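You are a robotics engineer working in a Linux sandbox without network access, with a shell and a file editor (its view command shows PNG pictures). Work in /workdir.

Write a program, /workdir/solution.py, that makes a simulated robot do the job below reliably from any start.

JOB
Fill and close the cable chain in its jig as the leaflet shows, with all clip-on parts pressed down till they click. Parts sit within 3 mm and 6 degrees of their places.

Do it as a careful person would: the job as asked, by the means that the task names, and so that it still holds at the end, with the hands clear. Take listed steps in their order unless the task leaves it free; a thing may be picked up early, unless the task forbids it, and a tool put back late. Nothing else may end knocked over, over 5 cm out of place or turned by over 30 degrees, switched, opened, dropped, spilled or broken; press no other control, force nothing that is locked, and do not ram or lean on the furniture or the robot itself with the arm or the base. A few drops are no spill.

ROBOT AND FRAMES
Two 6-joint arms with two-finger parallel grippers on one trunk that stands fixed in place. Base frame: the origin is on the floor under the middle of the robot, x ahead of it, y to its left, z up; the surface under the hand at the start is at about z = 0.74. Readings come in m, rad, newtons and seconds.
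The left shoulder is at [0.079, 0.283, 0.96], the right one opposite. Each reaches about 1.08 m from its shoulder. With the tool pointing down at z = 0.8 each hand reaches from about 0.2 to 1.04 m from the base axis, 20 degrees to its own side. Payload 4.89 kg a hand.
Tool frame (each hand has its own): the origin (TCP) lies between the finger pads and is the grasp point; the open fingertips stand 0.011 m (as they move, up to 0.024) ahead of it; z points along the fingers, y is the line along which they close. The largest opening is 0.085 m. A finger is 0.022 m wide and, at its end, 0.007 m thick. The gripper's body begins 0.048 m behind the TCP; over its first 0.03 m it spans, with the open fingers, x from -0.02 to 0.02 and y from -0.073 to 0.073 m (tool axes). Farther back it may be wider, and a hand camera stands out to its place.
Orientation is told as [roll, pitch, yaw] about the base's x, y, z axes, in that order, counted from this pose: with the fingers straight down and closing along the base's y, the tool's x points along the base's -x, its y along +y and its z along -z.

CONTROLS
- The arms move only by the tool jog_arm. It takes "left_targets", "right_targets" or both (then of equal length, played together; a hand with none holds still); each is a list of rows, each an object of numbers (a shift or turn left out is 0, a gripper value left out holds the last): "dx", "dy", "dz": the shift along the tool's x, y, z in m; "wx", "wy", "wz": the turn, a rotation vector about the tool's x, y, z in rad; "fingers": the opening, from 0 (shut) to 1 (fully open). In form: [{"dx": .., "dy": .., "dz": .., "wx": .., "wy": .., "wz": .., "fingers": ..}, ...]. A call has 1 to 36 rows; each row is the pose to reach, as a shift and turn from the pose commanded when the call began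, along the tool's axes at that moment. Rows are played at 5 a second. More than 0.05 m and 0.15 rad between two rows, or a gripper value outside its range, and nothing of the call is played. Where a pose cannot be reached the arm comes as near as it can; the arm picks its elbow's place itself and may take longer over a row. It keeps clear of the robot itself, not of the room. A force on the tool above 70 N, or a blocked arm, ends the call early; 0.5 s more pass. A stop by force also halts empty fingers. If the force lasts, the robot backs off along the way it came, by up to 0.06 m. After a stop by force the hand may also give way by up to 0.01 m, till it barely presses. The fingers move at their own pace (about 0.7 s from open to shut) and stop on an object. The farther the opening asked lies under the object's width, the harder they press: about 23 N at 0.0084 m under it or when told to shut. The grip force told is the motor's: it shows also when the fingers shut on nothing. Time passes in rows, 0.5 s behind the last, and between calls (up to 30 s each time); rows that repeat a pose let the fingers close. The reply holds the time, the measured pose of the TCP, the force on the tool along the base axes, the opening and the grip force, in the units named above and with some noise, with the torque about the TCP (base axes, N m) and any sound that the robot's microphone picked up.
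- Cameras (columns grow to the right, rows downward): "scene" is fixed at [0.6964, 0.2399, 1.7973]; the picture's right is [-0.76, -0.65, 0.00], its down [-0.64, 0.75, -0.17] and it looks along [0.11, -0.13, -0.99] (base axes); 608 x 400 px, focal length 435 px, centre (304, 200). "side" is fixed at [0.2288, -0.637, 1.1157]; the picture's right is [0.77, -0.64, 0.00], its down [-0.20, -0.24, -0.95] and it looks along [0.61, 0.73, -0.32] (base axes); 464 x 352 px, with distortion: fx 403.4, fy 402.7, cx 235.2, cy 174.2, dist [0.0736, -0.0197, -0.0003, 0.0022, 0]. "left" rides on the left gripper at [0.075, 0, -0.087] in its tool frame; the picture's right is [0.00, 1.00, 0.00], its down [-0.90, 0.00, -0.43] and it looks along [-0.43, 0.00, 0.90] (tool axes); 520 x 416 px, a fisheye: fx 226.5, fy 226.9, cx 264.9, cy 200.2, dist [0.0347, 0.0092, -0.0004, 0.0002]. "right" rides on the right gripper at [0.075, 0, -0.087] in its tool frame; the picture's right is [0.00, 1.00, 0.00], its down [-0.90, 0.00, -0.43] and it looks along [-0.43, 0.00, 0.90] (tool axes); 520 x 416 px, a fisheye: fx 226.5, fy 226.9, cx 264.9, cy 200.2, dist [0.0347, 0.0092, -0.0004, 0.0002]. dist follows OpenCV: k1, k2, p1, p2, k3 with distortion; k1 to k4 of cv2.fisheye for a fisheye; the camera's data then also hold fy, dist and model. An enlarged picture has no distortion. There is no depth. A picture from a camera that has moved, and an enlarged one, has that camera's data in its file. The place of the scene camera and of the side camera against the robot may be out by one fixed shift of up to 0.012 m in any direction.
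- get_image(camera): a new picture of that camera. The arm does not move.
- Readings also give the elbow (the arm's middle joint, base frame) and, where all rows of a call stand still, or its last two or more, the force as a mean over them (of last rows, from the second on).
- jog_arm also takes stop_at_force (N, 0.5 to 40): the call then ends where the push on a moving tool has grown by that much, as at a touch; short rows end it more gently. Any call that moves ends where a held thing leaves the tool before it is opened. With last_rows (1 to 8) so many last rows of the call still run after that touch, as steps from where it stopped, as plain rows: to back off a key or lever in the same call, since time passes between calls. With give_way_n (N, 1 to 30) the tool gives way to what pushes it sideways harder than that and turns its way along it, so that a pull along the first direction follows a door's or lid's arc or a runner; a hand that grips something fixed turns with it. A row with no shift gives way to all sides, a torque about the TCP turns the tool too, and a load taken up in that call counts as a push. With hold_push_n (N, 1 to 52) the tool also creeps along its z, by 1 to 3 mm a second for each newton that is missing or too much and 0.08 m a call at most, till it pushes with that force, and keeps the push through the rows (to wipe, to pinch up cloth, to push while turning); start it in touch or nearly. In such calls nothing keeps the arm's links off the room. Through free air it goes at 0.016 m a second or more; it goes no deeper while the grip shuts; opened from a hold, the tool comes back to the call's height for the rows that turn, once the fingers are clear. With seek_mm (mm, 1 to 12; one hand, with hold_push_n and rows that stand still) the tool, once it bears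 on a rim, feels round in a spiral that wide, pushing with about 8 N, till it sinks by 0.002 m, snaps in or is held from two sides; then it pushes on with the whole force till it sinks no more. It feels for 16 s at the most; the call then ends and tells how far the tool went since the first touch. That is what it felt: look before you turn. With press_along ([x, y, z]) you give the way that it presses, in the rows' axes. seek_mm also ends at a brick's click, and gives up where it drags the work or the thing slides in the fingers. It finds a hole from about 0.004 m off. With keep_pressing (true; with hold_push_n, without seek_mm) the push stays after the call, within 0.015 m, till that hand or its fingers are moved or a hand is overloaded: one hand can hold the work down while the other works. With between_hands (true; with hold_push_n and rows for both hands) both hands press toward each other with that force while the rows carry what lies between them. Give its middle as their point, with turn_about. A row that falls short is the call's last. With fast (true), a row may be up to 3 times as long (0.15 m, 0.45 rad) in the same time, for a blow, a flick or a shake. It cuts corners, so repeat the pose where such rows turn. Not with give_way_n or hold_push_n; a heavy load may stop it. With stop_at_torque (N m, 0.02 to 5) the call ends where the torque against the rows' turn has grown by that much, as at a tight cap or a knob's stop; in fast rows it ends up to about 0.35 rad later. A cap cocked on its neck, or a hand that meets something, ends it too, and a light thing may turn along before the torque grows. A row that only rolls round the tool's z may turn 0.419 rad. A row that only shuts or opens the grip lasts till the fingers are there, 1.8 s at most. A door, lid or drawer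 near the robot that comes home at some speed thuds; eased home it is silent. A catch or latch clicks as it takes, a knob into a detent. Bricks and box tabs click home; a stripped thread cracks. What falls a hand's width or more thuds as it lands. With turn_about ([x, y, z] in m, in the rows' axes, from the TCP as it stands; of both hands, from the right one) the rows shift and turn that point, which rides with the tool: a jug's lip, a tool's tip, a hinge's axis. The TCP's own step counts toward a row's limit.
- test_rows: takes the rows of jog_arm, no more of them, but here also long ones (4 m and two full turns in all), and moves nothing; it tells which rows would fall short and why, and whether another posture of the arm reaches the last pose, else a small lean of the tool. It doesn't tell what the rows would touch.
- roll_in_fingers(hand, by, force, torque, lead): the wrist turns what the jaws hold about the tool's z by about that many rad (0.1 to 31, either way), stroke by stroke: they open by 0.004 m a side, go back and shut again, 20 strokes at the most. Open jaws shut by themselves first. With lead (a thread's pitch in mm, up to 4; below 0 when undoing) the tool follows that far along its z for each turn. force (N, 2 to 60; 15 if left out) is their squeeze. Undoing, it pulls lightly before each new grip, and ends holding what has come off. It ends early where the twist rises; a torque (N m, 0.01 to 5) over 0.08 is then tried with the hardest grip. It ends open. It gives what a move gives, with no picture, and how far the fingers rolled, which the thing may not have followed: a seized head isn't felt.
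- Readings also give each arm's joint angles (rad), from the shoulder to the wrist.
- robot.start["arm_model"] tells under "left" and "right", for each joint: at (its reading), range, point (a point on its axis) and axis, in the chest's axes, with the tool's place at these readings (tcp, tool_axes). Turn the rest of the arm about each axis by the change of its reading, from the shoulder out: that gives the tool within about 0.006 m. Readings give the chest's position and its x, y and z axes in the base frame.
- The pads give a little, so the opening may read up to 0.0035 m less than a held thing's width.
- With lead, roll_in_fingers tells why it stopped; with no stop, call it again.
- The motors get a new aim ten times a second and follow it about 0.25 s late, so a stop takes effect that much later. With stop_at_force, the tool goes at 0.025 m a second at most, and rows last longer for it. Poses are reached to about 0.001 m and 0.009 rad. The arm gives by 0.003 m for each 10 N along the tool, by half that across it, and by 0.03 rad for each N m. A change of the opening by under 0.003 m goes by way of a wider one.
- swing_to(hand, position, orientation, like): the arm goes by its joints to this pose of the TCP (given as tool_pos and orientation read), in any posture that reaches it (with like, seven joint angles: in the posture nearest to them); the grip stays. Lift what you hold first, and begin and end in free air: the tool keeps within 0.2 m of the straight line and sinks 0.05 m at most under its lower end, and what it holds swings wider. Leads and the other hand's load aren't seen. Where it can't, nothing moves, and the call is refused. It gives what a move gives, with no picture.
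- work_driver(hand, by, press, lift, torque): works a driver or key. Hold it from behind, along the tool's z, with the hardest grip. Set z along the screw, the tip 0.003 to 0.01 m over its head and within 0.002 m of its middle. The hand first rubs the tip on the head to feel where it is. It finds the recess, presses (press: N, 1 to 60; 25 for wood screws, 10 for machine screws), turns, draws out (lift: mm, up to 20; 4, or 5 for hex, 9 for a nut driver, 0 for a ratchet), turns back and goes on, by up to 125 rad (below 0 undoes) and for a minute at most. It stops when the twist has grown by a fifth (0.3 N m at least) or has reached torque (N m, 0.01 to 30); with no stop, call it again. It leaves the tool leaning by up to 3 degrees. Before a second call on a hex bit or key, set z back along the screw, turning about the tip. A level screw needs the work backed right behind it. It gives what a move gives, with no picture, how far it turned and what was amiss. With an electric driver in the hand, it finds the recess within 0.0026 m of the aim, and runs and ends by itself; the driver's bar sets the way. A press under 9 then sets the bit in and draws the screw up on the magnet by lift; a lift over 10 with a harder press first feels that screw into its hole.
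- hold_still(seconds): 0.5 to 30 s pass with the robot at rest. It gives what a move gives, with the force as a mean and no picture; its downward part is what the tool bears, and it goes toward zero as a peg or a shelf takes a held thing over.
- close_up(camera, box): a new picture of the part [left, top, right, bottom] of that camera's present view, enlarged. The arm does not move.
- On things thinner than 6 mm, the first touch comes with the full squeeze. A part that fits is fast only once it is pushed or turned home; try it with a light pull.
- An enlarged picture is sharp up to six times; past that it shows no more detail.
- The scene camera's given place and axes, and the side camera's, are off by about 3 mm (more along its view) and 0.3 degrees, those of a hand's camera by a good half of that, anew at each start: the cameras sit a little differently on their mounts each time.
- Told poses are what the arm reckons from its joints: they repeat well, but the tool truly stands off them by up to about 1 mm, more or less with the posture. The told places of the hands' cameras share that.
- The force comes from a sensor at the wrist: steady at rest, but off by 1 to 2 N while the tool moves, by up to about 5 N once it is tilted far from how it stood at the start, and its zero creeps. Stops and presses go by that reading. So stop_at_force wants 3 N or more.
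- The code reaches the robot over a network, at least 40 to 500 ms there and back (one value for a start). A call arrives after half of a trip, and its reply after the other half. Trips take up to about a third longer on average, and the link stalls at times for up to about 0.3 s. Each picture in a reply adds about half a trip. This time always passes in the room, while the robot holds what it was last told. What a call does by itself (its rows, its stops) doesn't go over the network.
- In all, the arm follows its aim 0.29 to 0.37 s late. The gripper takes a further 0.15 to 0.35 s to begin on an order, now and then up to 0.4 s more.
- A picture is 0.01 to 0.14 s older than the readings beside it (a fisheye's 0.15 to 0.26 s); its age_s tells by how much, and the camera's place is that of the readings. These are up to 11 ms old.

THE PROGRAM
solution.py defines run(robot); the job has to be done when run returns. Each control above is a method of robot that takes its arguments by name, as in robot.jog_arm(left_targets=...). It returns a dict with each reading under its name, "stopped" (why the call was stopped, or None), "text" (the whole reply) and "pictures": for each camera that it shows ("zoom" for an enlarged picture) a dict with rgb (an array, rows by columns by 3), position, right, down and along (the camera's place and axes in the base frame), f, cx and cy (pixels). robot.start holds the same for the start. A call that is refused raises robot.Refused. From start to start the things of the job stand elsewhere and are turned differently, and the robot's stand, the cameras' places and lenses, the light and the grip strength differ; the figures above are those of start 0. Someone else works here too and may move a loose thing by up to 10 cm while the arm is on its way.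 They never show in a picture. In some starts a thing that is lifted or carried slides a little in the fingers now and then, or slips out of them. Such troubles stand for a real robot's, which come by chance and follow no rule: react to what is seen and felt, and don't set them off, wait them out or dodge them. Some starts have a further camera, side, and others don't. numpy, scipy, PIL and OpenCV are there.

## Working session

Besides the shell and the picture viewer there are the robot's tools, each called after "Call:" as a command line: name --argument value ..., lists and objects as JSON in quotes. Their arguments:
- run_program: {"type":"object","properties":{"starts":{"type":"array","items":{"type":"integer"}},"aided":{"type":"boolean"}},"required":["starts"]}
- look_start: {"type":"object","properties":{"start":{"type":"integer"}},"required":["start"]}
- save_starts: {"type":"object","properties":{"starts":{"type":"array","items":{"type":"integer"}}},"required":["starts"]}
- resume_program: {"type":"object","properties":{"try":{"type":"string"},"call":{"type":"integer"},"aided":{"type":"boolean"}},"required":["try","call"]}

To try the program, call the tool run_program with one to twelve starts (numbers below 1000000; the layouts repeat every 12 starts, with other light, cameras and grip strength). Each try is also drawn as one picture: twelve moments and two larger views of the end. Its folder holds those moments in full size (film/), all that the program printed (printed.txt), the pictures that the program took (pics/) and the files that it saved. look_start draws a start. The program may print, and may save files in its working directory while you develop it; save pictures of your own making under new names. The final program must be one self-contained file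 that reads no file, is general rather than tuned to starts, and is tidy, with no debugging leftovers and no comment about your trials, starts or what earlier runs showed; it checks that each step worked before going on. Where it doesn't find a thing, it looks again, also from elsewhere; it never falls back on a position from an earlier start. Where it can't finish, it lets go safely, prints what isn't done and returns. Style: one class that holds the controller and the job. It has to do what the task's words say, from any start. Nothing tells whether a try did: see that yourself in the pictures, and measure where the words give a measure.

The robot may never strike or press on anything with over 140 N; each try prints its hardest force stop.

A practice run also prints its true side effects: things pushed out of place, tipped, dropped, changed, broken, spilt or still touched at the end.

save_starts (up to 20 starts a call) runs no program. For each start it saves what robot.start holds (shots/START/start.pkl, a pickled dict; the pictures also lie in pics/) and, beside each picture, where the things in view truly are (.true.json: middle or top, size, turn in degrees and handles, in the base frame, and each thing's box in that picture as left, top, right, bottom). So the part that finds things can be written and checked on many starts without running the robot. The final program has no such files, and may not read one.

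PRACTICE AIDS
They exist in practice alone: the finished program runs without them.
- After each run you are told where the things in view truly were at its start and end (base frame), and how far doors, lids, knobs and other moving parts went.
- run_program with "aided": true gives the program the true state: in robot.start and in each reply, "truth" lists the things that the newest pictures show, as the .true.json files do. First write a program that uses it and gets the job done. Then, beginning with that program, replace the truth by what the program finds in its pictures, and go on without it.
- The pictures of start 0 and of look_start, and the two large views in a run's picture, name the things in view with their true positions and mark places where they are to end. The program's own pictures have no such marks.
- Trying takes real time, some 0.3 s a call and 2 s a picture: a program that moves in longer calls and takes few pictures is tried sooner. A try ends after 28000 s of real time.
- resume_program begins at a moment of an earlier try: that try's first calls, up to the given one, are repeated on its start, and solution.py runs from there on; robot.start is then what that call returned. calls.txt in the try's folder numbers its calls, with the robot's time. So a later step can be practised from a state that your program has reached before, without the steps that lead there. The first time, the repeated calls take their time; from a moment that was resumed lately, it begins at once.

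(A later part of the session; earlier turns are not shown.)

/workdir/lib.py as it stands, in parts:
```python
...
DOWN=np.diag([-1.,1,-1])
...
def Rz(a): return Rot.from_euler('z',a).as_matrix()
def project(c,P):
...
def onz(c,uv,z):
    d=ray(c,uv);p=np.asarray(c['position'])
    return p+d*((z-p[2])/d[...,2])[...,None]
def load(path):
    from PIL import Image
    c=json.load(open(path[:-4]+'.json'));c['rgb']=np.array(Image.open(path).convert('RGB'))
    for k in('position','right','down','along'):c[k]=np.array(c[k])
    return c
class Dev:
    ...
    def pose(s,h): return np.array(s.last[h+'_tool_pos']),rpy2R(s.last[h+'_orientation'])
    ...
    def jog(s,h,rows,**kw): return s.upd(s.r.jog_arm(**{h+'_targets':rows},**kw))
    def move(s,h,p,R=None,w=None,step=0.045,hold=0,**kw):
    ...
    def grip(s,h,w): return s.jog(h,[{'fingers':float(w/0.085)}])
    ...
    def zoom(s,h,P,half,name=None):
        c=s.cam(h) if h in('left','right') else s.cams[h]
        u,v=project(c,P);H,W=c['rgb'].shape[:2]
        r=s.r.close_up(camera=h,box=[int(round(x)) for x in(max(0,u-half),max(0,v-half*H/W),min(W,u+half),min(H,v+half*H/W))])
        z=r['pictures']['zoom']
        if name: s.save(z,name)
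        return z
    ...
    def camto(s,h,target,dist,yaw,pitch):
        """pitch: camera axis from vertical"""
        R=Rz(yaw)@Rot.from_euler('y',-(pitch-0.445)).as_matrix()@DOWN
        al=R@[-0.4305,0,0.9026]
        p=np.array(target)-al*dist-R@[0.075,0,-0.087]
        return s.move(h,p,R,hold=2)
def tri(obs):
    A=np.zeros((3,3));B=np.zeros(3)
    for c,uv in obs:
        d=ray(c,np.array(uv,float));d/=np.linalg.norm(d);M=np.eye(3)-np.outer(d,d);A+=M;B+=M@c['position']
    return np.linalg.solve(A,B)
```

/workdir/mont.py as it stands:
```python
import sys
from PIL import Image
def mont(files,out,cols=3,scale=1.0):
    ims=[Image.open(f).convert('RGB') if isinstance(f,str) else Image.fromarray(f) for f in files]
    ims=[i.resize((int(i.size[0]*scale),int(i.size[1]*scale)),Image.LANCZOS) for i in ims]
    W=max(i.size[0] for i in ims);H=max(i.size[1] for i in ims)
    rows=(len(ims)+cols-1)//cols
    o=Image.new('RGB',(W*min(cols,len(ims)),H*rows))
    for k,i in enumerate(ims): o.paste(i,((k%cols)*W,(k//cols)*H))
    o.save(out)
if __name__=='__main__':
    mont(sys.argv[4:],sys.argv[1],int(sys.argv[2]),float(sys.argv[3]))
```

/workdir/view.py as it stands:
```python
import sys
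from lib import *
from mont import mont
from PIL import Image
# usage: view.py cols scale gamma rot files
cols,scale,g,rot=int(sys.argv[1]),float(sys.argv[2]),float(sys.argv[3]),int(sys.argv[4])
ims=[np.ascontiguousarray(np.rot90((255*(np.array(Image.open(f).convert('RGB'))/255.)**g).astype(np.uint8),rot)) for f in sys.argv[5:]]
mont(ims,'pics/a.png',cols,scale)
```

View /workdir/pics/a.png

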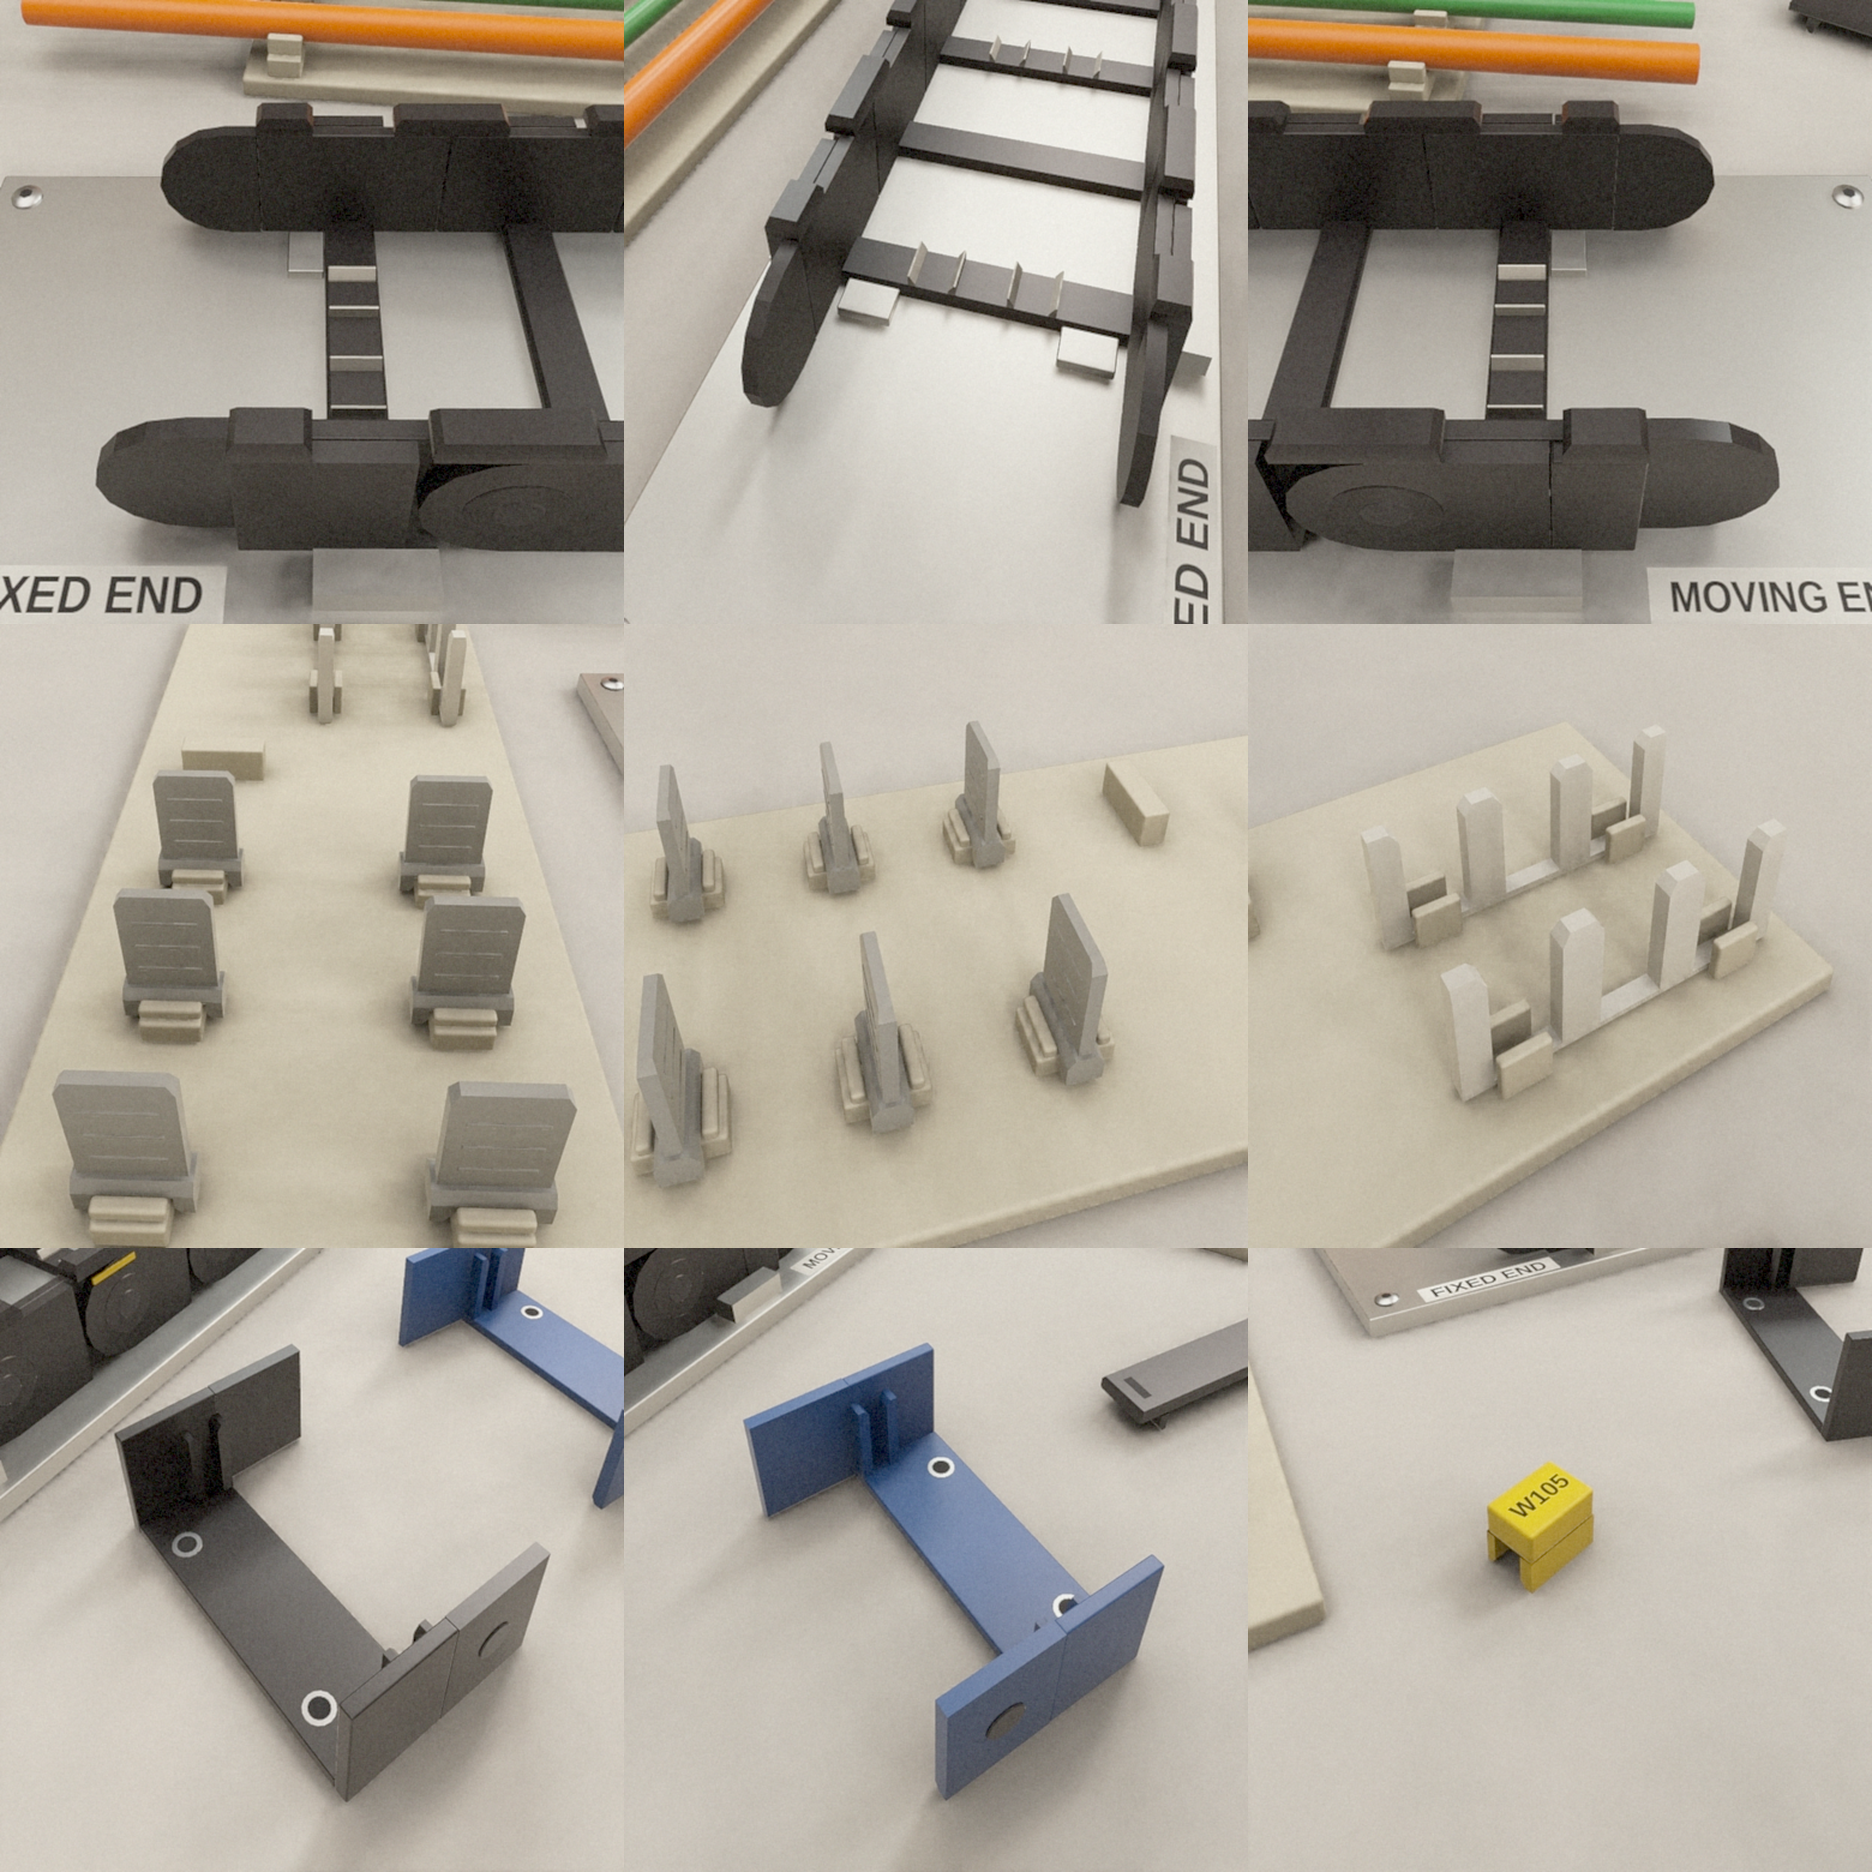

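```bash
cd /workdir; cat > kin.py <<'EOF'
from lib import *
def rod(a,t):
    K=np.array([[0,-a[2],a[1]],[a[2],0,-a[0]],[-a[1],a[0],0]]);return np.eye(3)+np.sin(t)*K+(1-np.cos(t))*K@K
class Arm:
    def __init__(s,start,h):
        m=start['arm_model'][h];C=np.array(start['chest axes']).T;c=np.array(start['chest position'])
        s.at=np.array(m['at']);s.rng=np.array(m['range']);s.pt=np.array(m['point'])@C.T+c;s.ax=np.array(m['axis'])@C.T
        s.tcp=C@m['tcp']+c;s.R=C@np.array(m['tool_axes']).T
    def fk(s,q):
        R=np.eye(3);t=np.zeros(3);P=[];A=[]
        for p,a,d in zip(s.pt,s.ax,q-s.at):
            P.append(R@p+t);A.append(R@a);r=rod(a,d);t=t+R@(p-r@p);R=R@r
        return R@s.tcp+t,R@s.R,np.array(P),np.array(A)
    def ik(s,p,R,q=None):
        q=s.at.copy() if q is None else q.copy()
        for i in range(100):
            p0,R0,P,A=s.fk(q)
            e=np.r_[p-p0,0.3*Rot.from_matrix(R@R0.T).as_rotvec()]
            if np.linalg.norm(e)<1e-4:return q
            J=np.r_[np.cross(A,p0-P).T,0.3*A.T]
            dq=J.T@np.linalg.solve(J@J.T+1e-4*np.eye(6),e);dq*=min(1,0.3/np.abs(dq).max())
            q=np.clip(q+dq,s.rng[:,0],s.rng[:,1])
if __name__=='__main__':
    for i in range(12):
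        st=pickle.load(open(f'shots/{i}/start.pkl','rb'))
        T=json.load(open(f'shots/{i}/pics/000_scene.true.json'))['things']
        print(i,st['chest position'],st['chest axes'][0],st['left_tool_pos'],st['right_tool_pos'],st['pictures']['scene']['position'],st['pictures']['scene']['f'],st['pictures']['left']['f'],list(st['pictures']))
        print('   ',[(t['name'][:5],*t['centre'],t['yaw']) for t in T if 'cable' in t['name'] or 'brack' in t['name']],[(*t['centre'],t['yaw']) for t in T if 'comb' in t['name']][:1], [(t['name'],t['tilt']) for t in T if t['tilt']])
    st=pickle.load(open(f'shots/0/start.pkl','rb'))
    a=Arm(st,'left')
    for tilt in(0,0.2,0.4):
      for z in(0.76,0.86):
        out=[]
        for y in np.arange(-0.4,0.71,0.1):
            x=0.5;q=None
            while (q:=a.ik(np.array([x,y,z]),Rot.from_euler('y',-tilt).as_matrix()@DOWN,q)) is not None:x+=0.005
            out.append(f'{y:.1f}:{x-.005:.3f}')
        print(tilt,z,*out)
EOF
python3 kin.py
cat > solution.py <<'EOF'
import sys; sys.path.insert(0,'/workdir')
from lib import *
import time
def run(robot):
    d=Dev(robot)
    h='left'
    def shot(name,P,yaw,pitch,half=80,dist=0.19,h='left'):
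        P=np.array(P)
        d.move(h,d.pose(h)[0]*[1,1,0]+[0,0,0.92])
        if pitch is None:
            R=Rz(yaw)@DOWN
            d.move(h,P+[0,0,dist]-R@[0.075-0.02,0,-0.087],R,hold=2)
        else: d.camto(h,P+Rz(yaw)@[0.03,0,0.04],dist,yaw,pitch)
        d.zoom(h,P,half,name)
    d.move(h,[0.8,0.25,0.95],DOWN)
    shot('t0',[0.88,0.24,0.76],-1.57,None)
    shot('t1',[0.88,0.10,0.76],-1.57,None)
    shot('t2',[0.88,0.10,0.76],1.57,None)
    shot('t3',[0.88,-0.04,0.76],1.57,None)
    shot('t4',[0.88,-0.0,0.76],1.57,1.2)
    shot('t5',[0.88,0.2,0.76],0,1.3,dist=0.22)
    shot('t6',[0.88,0.08,0.76],0,1.3,dist=0.22)
    shot('b0',[0.701,0.054,0.76],0,None,65)
    shot('b1',[0.701,0.054,0.76],1.17,1.2,65)
    shot('b2',[0.701,0.054,0.76],-0.4,1.0,65)
    shot('m0',[0.683,0.295,0.75],-0.2,1.3,38)
    shot('m1',[0.683,0.295,0.75],-1.3,None,38)
    shot('m2',[0.683,0.295,0.75],-1.3,1.25,38)
    shot('c0',[0.93,0.385,0.76],-1.57,1.3,60)
    shot('c1',[0.93,0.385,0.76],-1.57,None,60)
    shot('s0',[0.775,0.41,0.76],-1.57,None,70)
    shot('s1',[0.736,0.442,0.765],-1.57,1.35,38)
    shot('s2',[0.736,0.442,0.765],0,1.35,38)
    d.move(h,[0.7,0.6,0.92],DOWN,hold=2)
    for w in (0.085,0.04,0.02,0.0):
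        d.grip(h,w);d.jog(h,[{}]*2);d.zoom(h,d.pose(h)[0],110 if w>0.05 else 65,f'f{int(w*1000)}')
    d.move('right',[0.65,-0.2,0.95],DOWN)
    shot('x0',[0.696,-0.2,0.758],0,1.4,60,h='right')
    shot('x1',[0.696,-0.2,0.758],0,None,60,h='right')
    shot('x2',[0.696,-0.2,0.758],1.4,1.35,50,h='right')
    shot('x3',[0.889,-0.128,0.746],1.57,None,70,h='right')
    # the left gripper seen by the right camera
    d.move('right',[0.7,-0.2,1.0]);d.move('left',[0.7,0.2,0.95],Rz(1.5708)@DOWN,w=0.012)
    d.camto('right',[0.7,0.2,1.08],0.3,1.5708,1.7)
    d.zoom('right',[0.7,0.2,0.99],55,'g0')
    d.zoom('right',[0.7,0.2,1.04],120,'g1')
    d.move('left',[0.7,0.2,0.95],DOWN,hold=2)
    d.zoom('right',[0.7,0.2,1.02],100,'g2')
EOF
```

```text
0 [0.0, -0.0, 0.96] [1.0, -0.0002, 0.0] [0.5842, 0.3567, 1.0321] [0.5971, -0.1877, 1.0584] [0.6964 0.2399 1.7973] 435.4 226.5 ['scene', 'right', 'left', 'side']
    [('orang', 0.984, 0.13, 0.763, -96.0), ('green', 1.016, 0.126, 0.761, -96.0), ('grey ', 1.048, 0.123, 0.762, -96.0), ('black', 0.726, 0.162, 0.758, -108.0), ('blue ', 0.701, 0.054, 0.758, -113.0)] [(0.933, 0.405, 0.766, -91.0)] []
1 [-0.0001, -0.0001, 0.9601] [1.0, -0.0002, 0.0] [0.6162, 0.1723, 1.0635] [0.6192, -0.3252, 1.0361] [0.6956 0.2035 1.7682] 496.6 226.5 ['scene', 'right', 'left', 'side']
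    [('orang', 0.998, -0.113, 0.763, -90.0), ('green', 1.03, -0.113, 0.761, -90.0), ('grey ', 1.062, -0.113, 0.762, -90.0), ('black', 0.755, -0.116, 0.758, -6.0), ('blue ', 0.706, -0.241, 0.758, 69.0)] [(0.876, 0.147, 0.766, -88.0)] [('crossbar', 16)]
2 [-0.0001, 0.0001, 0.9599] [1.0, -0.0002, 0.0] [0.6867, 0.3415, 1.0037] [0.6107, -0.1266, 1.0833] [ 0.6343 -0.2447  1.7474] 396.6 226.5 ['scene', 'right', 'left', 'side']
    [('orang', 0.994, 0.138, 0.763, -87.0), ('green', 1.026, 0.14, 0.761, -87.0), ('grey ', 1.058, 0.141, 0.762, -87.0), ('black', 0.742, 0.187, 0.758, -148.0), ('blue ', 0.682, 0.027, 0.758, -123.0)] [(0.889, 0.425, 0.766, -91.0)] []
3 [-0.0001, -0.0, 0.96] [1.0, -0.0002, 0.0] [0.5243, 0.1984, 1.0065] [0.6445, -0.2841, 1.0334] [0.6228 0.1657 1.7674] 415.1 226.5 ['scene', 'right', 'left', 'side']
    [('orang', 0.995, -0.143, 0.763, -93.0), ('green', 1.027, -0.144, 0.761, -93.0), ('grey ', 1.059, -0.145, 0.762, -93.0), ('black', 0.732, -0.045, 0.758, 71.0), ('blue ', 0.696, -0.199, 0.758, 122.0)] [(0.906, 0.253, 0.766, -80.0)] [('crossbar', 7)]
4 [-0.0, 0.0002, 0.9599] [1.0, -0.0002, 0.0] [0.5431, 0.1374, 1.0915] [0.591, -0.3357, 1.0672] [ 0.6812 -0.2098  1.8158] 387.5 226.5 ['scene', 'right', 'left', 'side']
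    [('orang', 0.993, -0.072, 0.763, -88.0), ('green', 1.025, -0.071, 0.761, -88.0), ('grey ', 1.057, -0.07, 0.762, -88.0), ('black', 0.716, -0.087, 0.758, 50.0), ('blue ', 0.707, -0.284, 0.758, -75.0)] [(0.873, 0.195, 0.766, -88.0)] [('crossbar', 7), ('crossbar', 7)]
5 [0.0001, 0.0002, 0.96] [1.0, -0.0002, 0.0] [0.4999, 0.3794, 1.0951] [0.6681, -0.2397, 1.0251] [0.6311 0.1504 1.8352] 411.0 226.5 ['scene', 'right', 'left', 'side']
    [('orang', 0.991, 0.093, 0.763, -96.0), ('green', 1.023, 0.09, 0.761, -96.0), ('grey ', 1.055, 0.086, 0.762, -96.0), ('black', 0.782, 0.529, 0.758, -122.0), ('blue ', 0.683, 0.116, 0.758, -64.0)] [(0.91, 0.394, 0.766, -86.0)] [('crossbar', 7)]
6 [-0.0, 0.0001, 0.96] [1.0, -0.0002, 0.0] [0.6344, 0.1942, 1.026] [0.6434, -0.2698, 1.0641] [ 0.6395 -0.0544  1.8757] 438.1 226.5 ['scene', 'right', 'left', 'side']
    [('orang', 0.992, -0.138, 0.763, -89.0), ('green', 1.024, -0.138, 0.761, -89.0), ('grey ', 1.056, -0.137, 0.762, -89.0), ('black', 0.707, -0.002, 0.758, -45.0), ('blue ', 0.702, -0.136, 0.758, 138.0)] [(0.897, 0.242, 0.766, -63.0)] [('crossbar', 180)]
7 [-0.0001, -0.0001, 0.9601] [1.0, -0.0002, 0.0] [0.5369, 0.1618, 1.0087] [0.6551, -0.3343, 1.0463] [0.6482 0.2282 1.7847] 422.4 226.5 ['scene', 'right', 'left', 'side']
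    [('orang', 0.988, -0.127, 0.763, -86.0), ('green', 1.02, -0.125, 0.761, -86.0), ('grey ', 1.052, -0.122, 0.762, -86.0), ('black', 0.664, 0.017, 0.758, -15.0), ('blue ', 0.716, -0.24, 0.758, -108.0)] [(0.931, 0.207, 0.766, -114.0)] []
8 [0.0001, -0.0001, 0.96] [1.0, -0.0002, 0.0] [0.5421, 0.1413, 0.9956] [0.6689, -0.379, 1.1004] [0.5535 0.0645 1.7519] 415.5 226.5 ['scene', 'right', 'left', 'side']
    [('orang', 0.996, -0.038, 0.762, 93.0), ('green', 1.029, -0.144, 0.761, -90.0), ('grey ', 1.061, -0.144, 0.762, -90.0), ('black', 0.676, -0.159, 0.758, -164.0), ('blue ', 0.653, -0.293, 0.758, -173.0)] [(0.883, 0.143, 0.766, -79.0)] [('orange cable length', 5), ('crossbar', 16)]
9 [0.0001, 0.0001, 0.9601] [1.0, -0.0002, 0.0] [0.3993, 0.5898, 1.0295] [0.5983, -0.266, 1.0728] [ 0.5573 -0.2002  2.0336] 549.5 226.5 ['scene', 'right', 'left', 'side']
    [('orang', 0.971, -0.105, 0.763, -86.0), ('green', 1.002, -0.102, 0.761, -86.0), ('grey ', 1.034, -0.1, 0.762, -86.0), ('black', 0.697, -0.064, 0.758, -176.0), ('blue ', 0.713, -0.276, 0.758, 115.0)] [(0.954, 0.218, 0.766, -112.0)] []
10 [0.0001, 0.0001, 0.9599] [1.0, 0.0, 0.0] [0.6722, 0.335, 0.9961] [0.5321, -0.1768, 1.0723] [0.9271 0.1866 1.882 ] 384.2 226.5 ['scene', 'right', 'left', 'side']
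    [('orang', 0.975, 0.057, 0.763, -91.0), ('green', 1.007, 0.057, 0.761, -91.0), ('grey ', 1.039, 0.056, 0.762, -91.0), ('black', 0.781, 0.552, 0.758, 154.0), ('blue ', 0.702, -0.074, 0.758, 63.0)] [(0.89, 0.4, 0.766, -90.0)] [('crossbar', 2), ('crossbar', 7)]
11 [-0.0002, 0.0001, 0.96] [1.0, -0.0002, 0.0] [0.5385, 0.1546, 1.0657] [0.6427, -0.3481, 1.0058] [ 0.6374 -0.1663  1.8586] 416.1 226.5 ['scene', 'right', 'left', 'side']
    [('orang', 0.981, -0.045, 0.763, -91.0), ('green', 1.013, -0.045, 0.761, -91.0), ('grey ', 1.045, -0.046, 0.762, -91.0), ('black', 0.687, 0.058, 0.758, 122.0), ('blue ', 0.735, -0.222, 0.758, 42.0)] [(0.899, 0.236, 0.766, -92.0)] [('crossbar', 7)]
0 0.76 -0.4:0.495 -0.3:0.640 -0.2:0.745 -0.1:0.825 -0.0:0.880 0.1:0.925 0.2:0.955 0.3:0.975 0.4:0.985 0.5:0.980 0.6:0.965 0.7:0.940
0 0.86 -0.4:0.495 -0.3:0.620 -0.2:0.730 -0.1:0.810 -0.0:0.870 0.1:0.915 0.2:0.945 0.3:0.965 0.4:0.970 0.5:0.970 0.6:0.955 0.7:0.930
0.2 0.76 -0.4:0.535 -0.3:0.685 -0.2:0.790 -0.1:0.870 -0.0:0.930 0.1:0.975 0.2:1.005 0.3:1.020 0.4:1.030 0.5:1.025 0.6:1.015 0.7:0.985
0.2 0.86 -0.4:0.515 -0.3:0.675 -0.2:0.780 -0.1:0.860 -0.0:0.920 0.1:0.965 0.2:0.995 0.3:1.015 0.4:1.020 0.5:1.020 0.6:1.005 0.7:0.980
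0.4 0.76 -0.4:0.575 -0.3:0.730 -0.2:0.835 -0.1:0.910 -0.0:0.970 0.1:1.015 0.2:1.045 0.3:1.065 0.4:1.070 0.5:1.065 0.6:1.055 0.7:1.030
0.4 0.86 -0.4:0.565 -0.3:0.720 -0.2:0.825 -0.1:0.905 -0.0:0.965 0.1:1.010 0.2:1.040 0.3:1.060 0.4:1.065 0.5:1.065 0.6:1.050 0.7:1.025
```

Call:
run_program --starts '[0]' --aided true

```text
start 0: the program ran to its end; ended at 114 s after 88 calls; force stops 0; side effects: none; picture: runs/005_start0/film.png
truly, at the start (base frame, m): strain relief comb middle [0.933, 0.405, 0.766], turned -91.0 degrees; strain relief comb middle [0.932, 0.361, 0.766], turned -91.0 degrees; orange cable length middle [0.984, 0.13, 0.763], turned -96.0 degrees; green cable length middle [1.016, 0.126, 0.761], turned -96.0 degrees; grey cable length middle [1.048, 0.123, 0.762], turned -96.0 degrees; separator middle [0.736, 0.442, 0.768], turned -91.0 degrees; separator middle [0.734, 0.378, 0.768], turned -91.0 degrees; separator middle [0.776, 0.441, 0.768], turned -91.0 degrees; separator middle [0.774, 0.377, 0.768], turned -91.0 degrees; separator middle [0.816, 0.44, 0.768], turned -91.0 degrees; separator middle [0.814, 0.376, 0.768], turned -91.0 degrees; black end bracket middle [0.726, 0.162, 0.758], turned -108.0 degrees; blue end bracket middle [0.701, 0.054, 0.758], turned -113.0 degrees; crossbar middle [0.696, -0.2, 0.758], turned 0.0 degrees; crossbar middle [1.006, -0.145, 0.746], turned 146.0 degrees; crossbar middle [0.889, -0.128, 0.746], turned 88.0 degrees
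truly, at the end (base frame, m): strain relief comb middle [0.933, 0.405, 0.766], turned -91.0 degrees; strain relief comb middle [0.932, 0.361, 0.766], turned -91.0 degrees; orange cable length middle [0.984, 0.13, 0.763], turned -96.0 degrees; green cable length middle [1.016, 0.126, 0.761], turned -96.0 degrees; grey cable length middle [1.048, 0.123, 0.762], turned -96.0 degrees; separator middle [0.736, 0.442, 0.768], turned -91.0 degrees; separator middle [0.734, 0.378, 0.768], turned -91.0 degrees; separator middle [0.776, 0.441, 0.768], turned -91.0 degrees; separator middle [0.774, 0.377, 0.768], turned -91.0 degrees; separator middle [0.816, 0.44, 0.768], turned -91.0 degrees; separator middle [0.814, 0.376, 0.768], turned -91.0 degrees; black end bracket middle [0.726, 0.162, 0.758], turned -108.0 degrees; blue end bracket middle [0.701, 0.054, 0.758], turned -113.0 degrees; crossbar middle [0.696, -0.2, 0.758], turned 0.0 degrees; crossbar middle [1.006, -0.145, 0.746], turned 146.0 degrees; crossbar middle [0.889, -0.128, 0.746], turned 88.0 degrees
```

```bash
cd /workdir; python3 view.py 4 0.9 0.6 2 runs/005_start0/{t0,t1,t4,t5,b0,b1,m0,m2,c0,s1,s2,x0,x2,f20,g1,g2}.png
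```

```text
(no output)
```

View /workdir/pics/a.png

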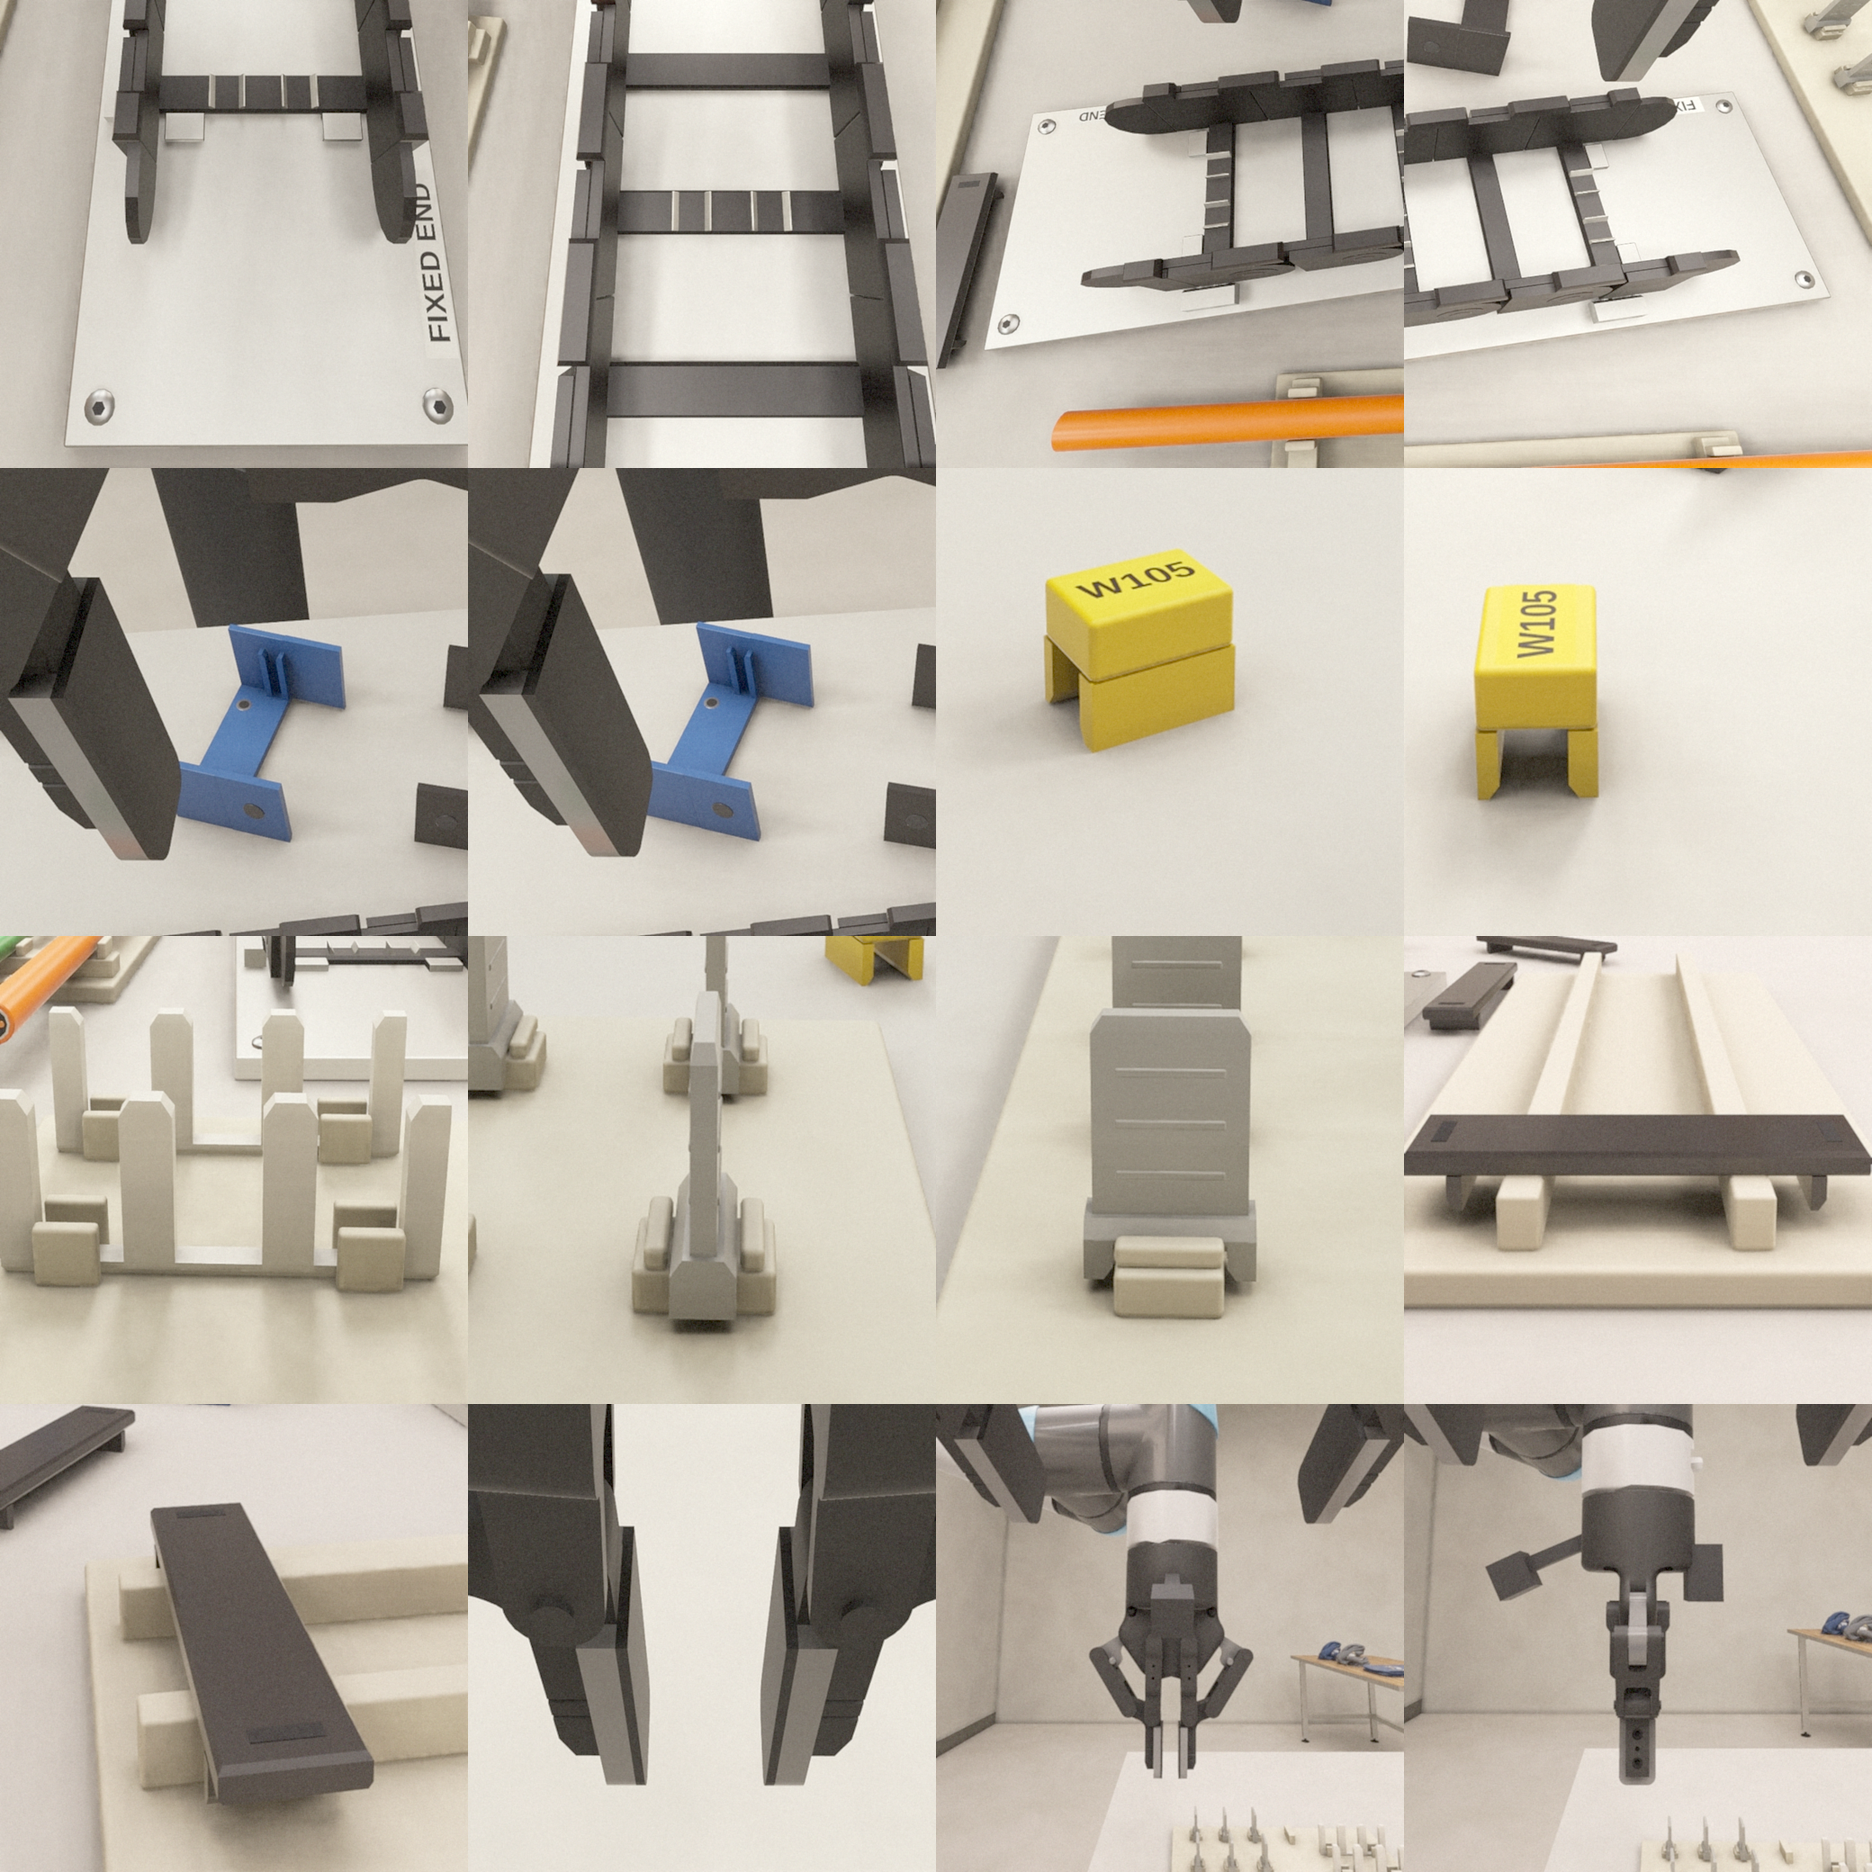

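```bash
cd /workdir; cat >> lib.py <<'EOF'
def rect(c,O,ex,ey,xr,yr,s,g=0.6,grid=10):
    """plane picture; mm ranges; y up"""
    xs=np.arange(xr[0],xr[1],1/s);ys=np.arange(yr[1],yr[0],-1/s)
    u,v=np.meshgrid(xs,ys)
    uv=(project(c,np.array(O)+(u[...,None]*np.array(ex)+v[...,None]*np.array(ey))/1000)-0.5).astype(np.float32)
    im=cv2.remap(c['rgb'],uv[...,0],uv[...,1],cv2.INTER_CUBIC)
    im=(255*(im/255.)**g).astype(np.uint8)
    if grid:
        for x in range(int(np.ceil(xr[0]/grid))*grid,xr[1],grid):
            px=int(round((x-xr[0])*s));cv2.putText(im,str(x),(px-8,12),0,0.36,(255,0,0),1)
            for y in range(int(np.ceil(yr[0]/grid))*grid,yr[1],grid):
                py=int(round((yr[1]-y)*s));cv2.drawMarker(im,(px,py),(255,0,0),0,5,1);cv2.putText(im,str(y),(0,py+4),0,0.36,(255,0,0),1)
    return im
EOF
cat > t.py <<'EOF'
from lib import *
from mont import mont
L=lambda n:load(f'runs/005_start0/{n}.png')
V=lambda n:load(f'runs/004_start0/{n}.png')
# montage coordinates -> picture
m5=lambda x,y:(520-(x%468)/0.9,520-(y%468)/0.9)
m4=lambda x,y:(520-(x%624)/1.2,520-(y%624)/1.2)
print('screw',tri([(L('t0'),m5(98,408)),(V('v0'),m4(25,196)),(L('t5'),m5(1804,280))]))
print('screw',tri([(L('t0'),m5(439,408)),(V('v9'),m4(1386,1298)),(L('t5'),m5(1724,106))]))
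print('corner',tri([(L('t0'),m5(64,445)),(V('v0'),m4(6,177)),(L('t5'),m5(1830,297))]))
print('corner',tri([(V('v9'),m4(1368,1325)),(L('t5'),m5(1734,92))]))
print('walltop',tri([(L('t0'),m5(116,119)),(V('v0'),m4(260,104))]))
z=0.748
for n,p in(('t4',(985,349)),('t4',(1033,114)),('t5',(1830,297)),('t5',(1734,92))):print(onz(L(n),m5(*p),z))
EOF
python3 t.py
```

```text
screw [0.92055368 0.29513607 0.74910209]
screw [0.81997705 0.29517896 0.74928009]
corner [0.9298405  0.30423091 0.74799893]
corner [0.81040096 0.30583564 0.74665972]
walltop [0.91279066 0.22163006 0.79251712]
[ 0.92837845 -0.10486402  0.748     ]
[ 0.80951486 -0.10504222  0.748     ]
[0.93002798 0.3043672  0.748     ]
[0.81138628 0.30605142 0.748     ]
```

```bash
cd /workdir; cat > t.py <<'EOF'
from lib import *
from mont import mont
L=lambda n:load(f'runs/005_start0/{n}.png')
V=lambda n:load(f'runs/004_start0/{n}.png')
O=np.array([0.87,0.10,0.748]);U=np.array([0,-1,0.]);Vv=np.array([1.,0,0]);Z=np.array([0,0,1.])
s=7
ims=[rect(L('t0'),O+Z*.004,U,Vv,(-170,-50),(-62,62),s),rect(L('t0'),O+Z*.044,U,Vv,(-170,-50),(-62,62),s),
np.vstack([rect(V('v0'),O+Vv*.0375,U,Z,(-170,-50),(-8,54),s,0.5),rect(V('v0'),O-Vv*.0455,U,Z,(-170,-50),(-8,54),s,0.5)]),
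np.vstack([rect(V('v3'),O+Vv*.0375,U,Z,(50,170),(-8,54),s,0.5),rect(V('v2'),O-Vv*.0455,U,Z,(-60,60),(-8,54),s,0.5)])]
mont(ims,'pics/a.png',2)
EOF
python3 t.py
```

```text
(no output)
```

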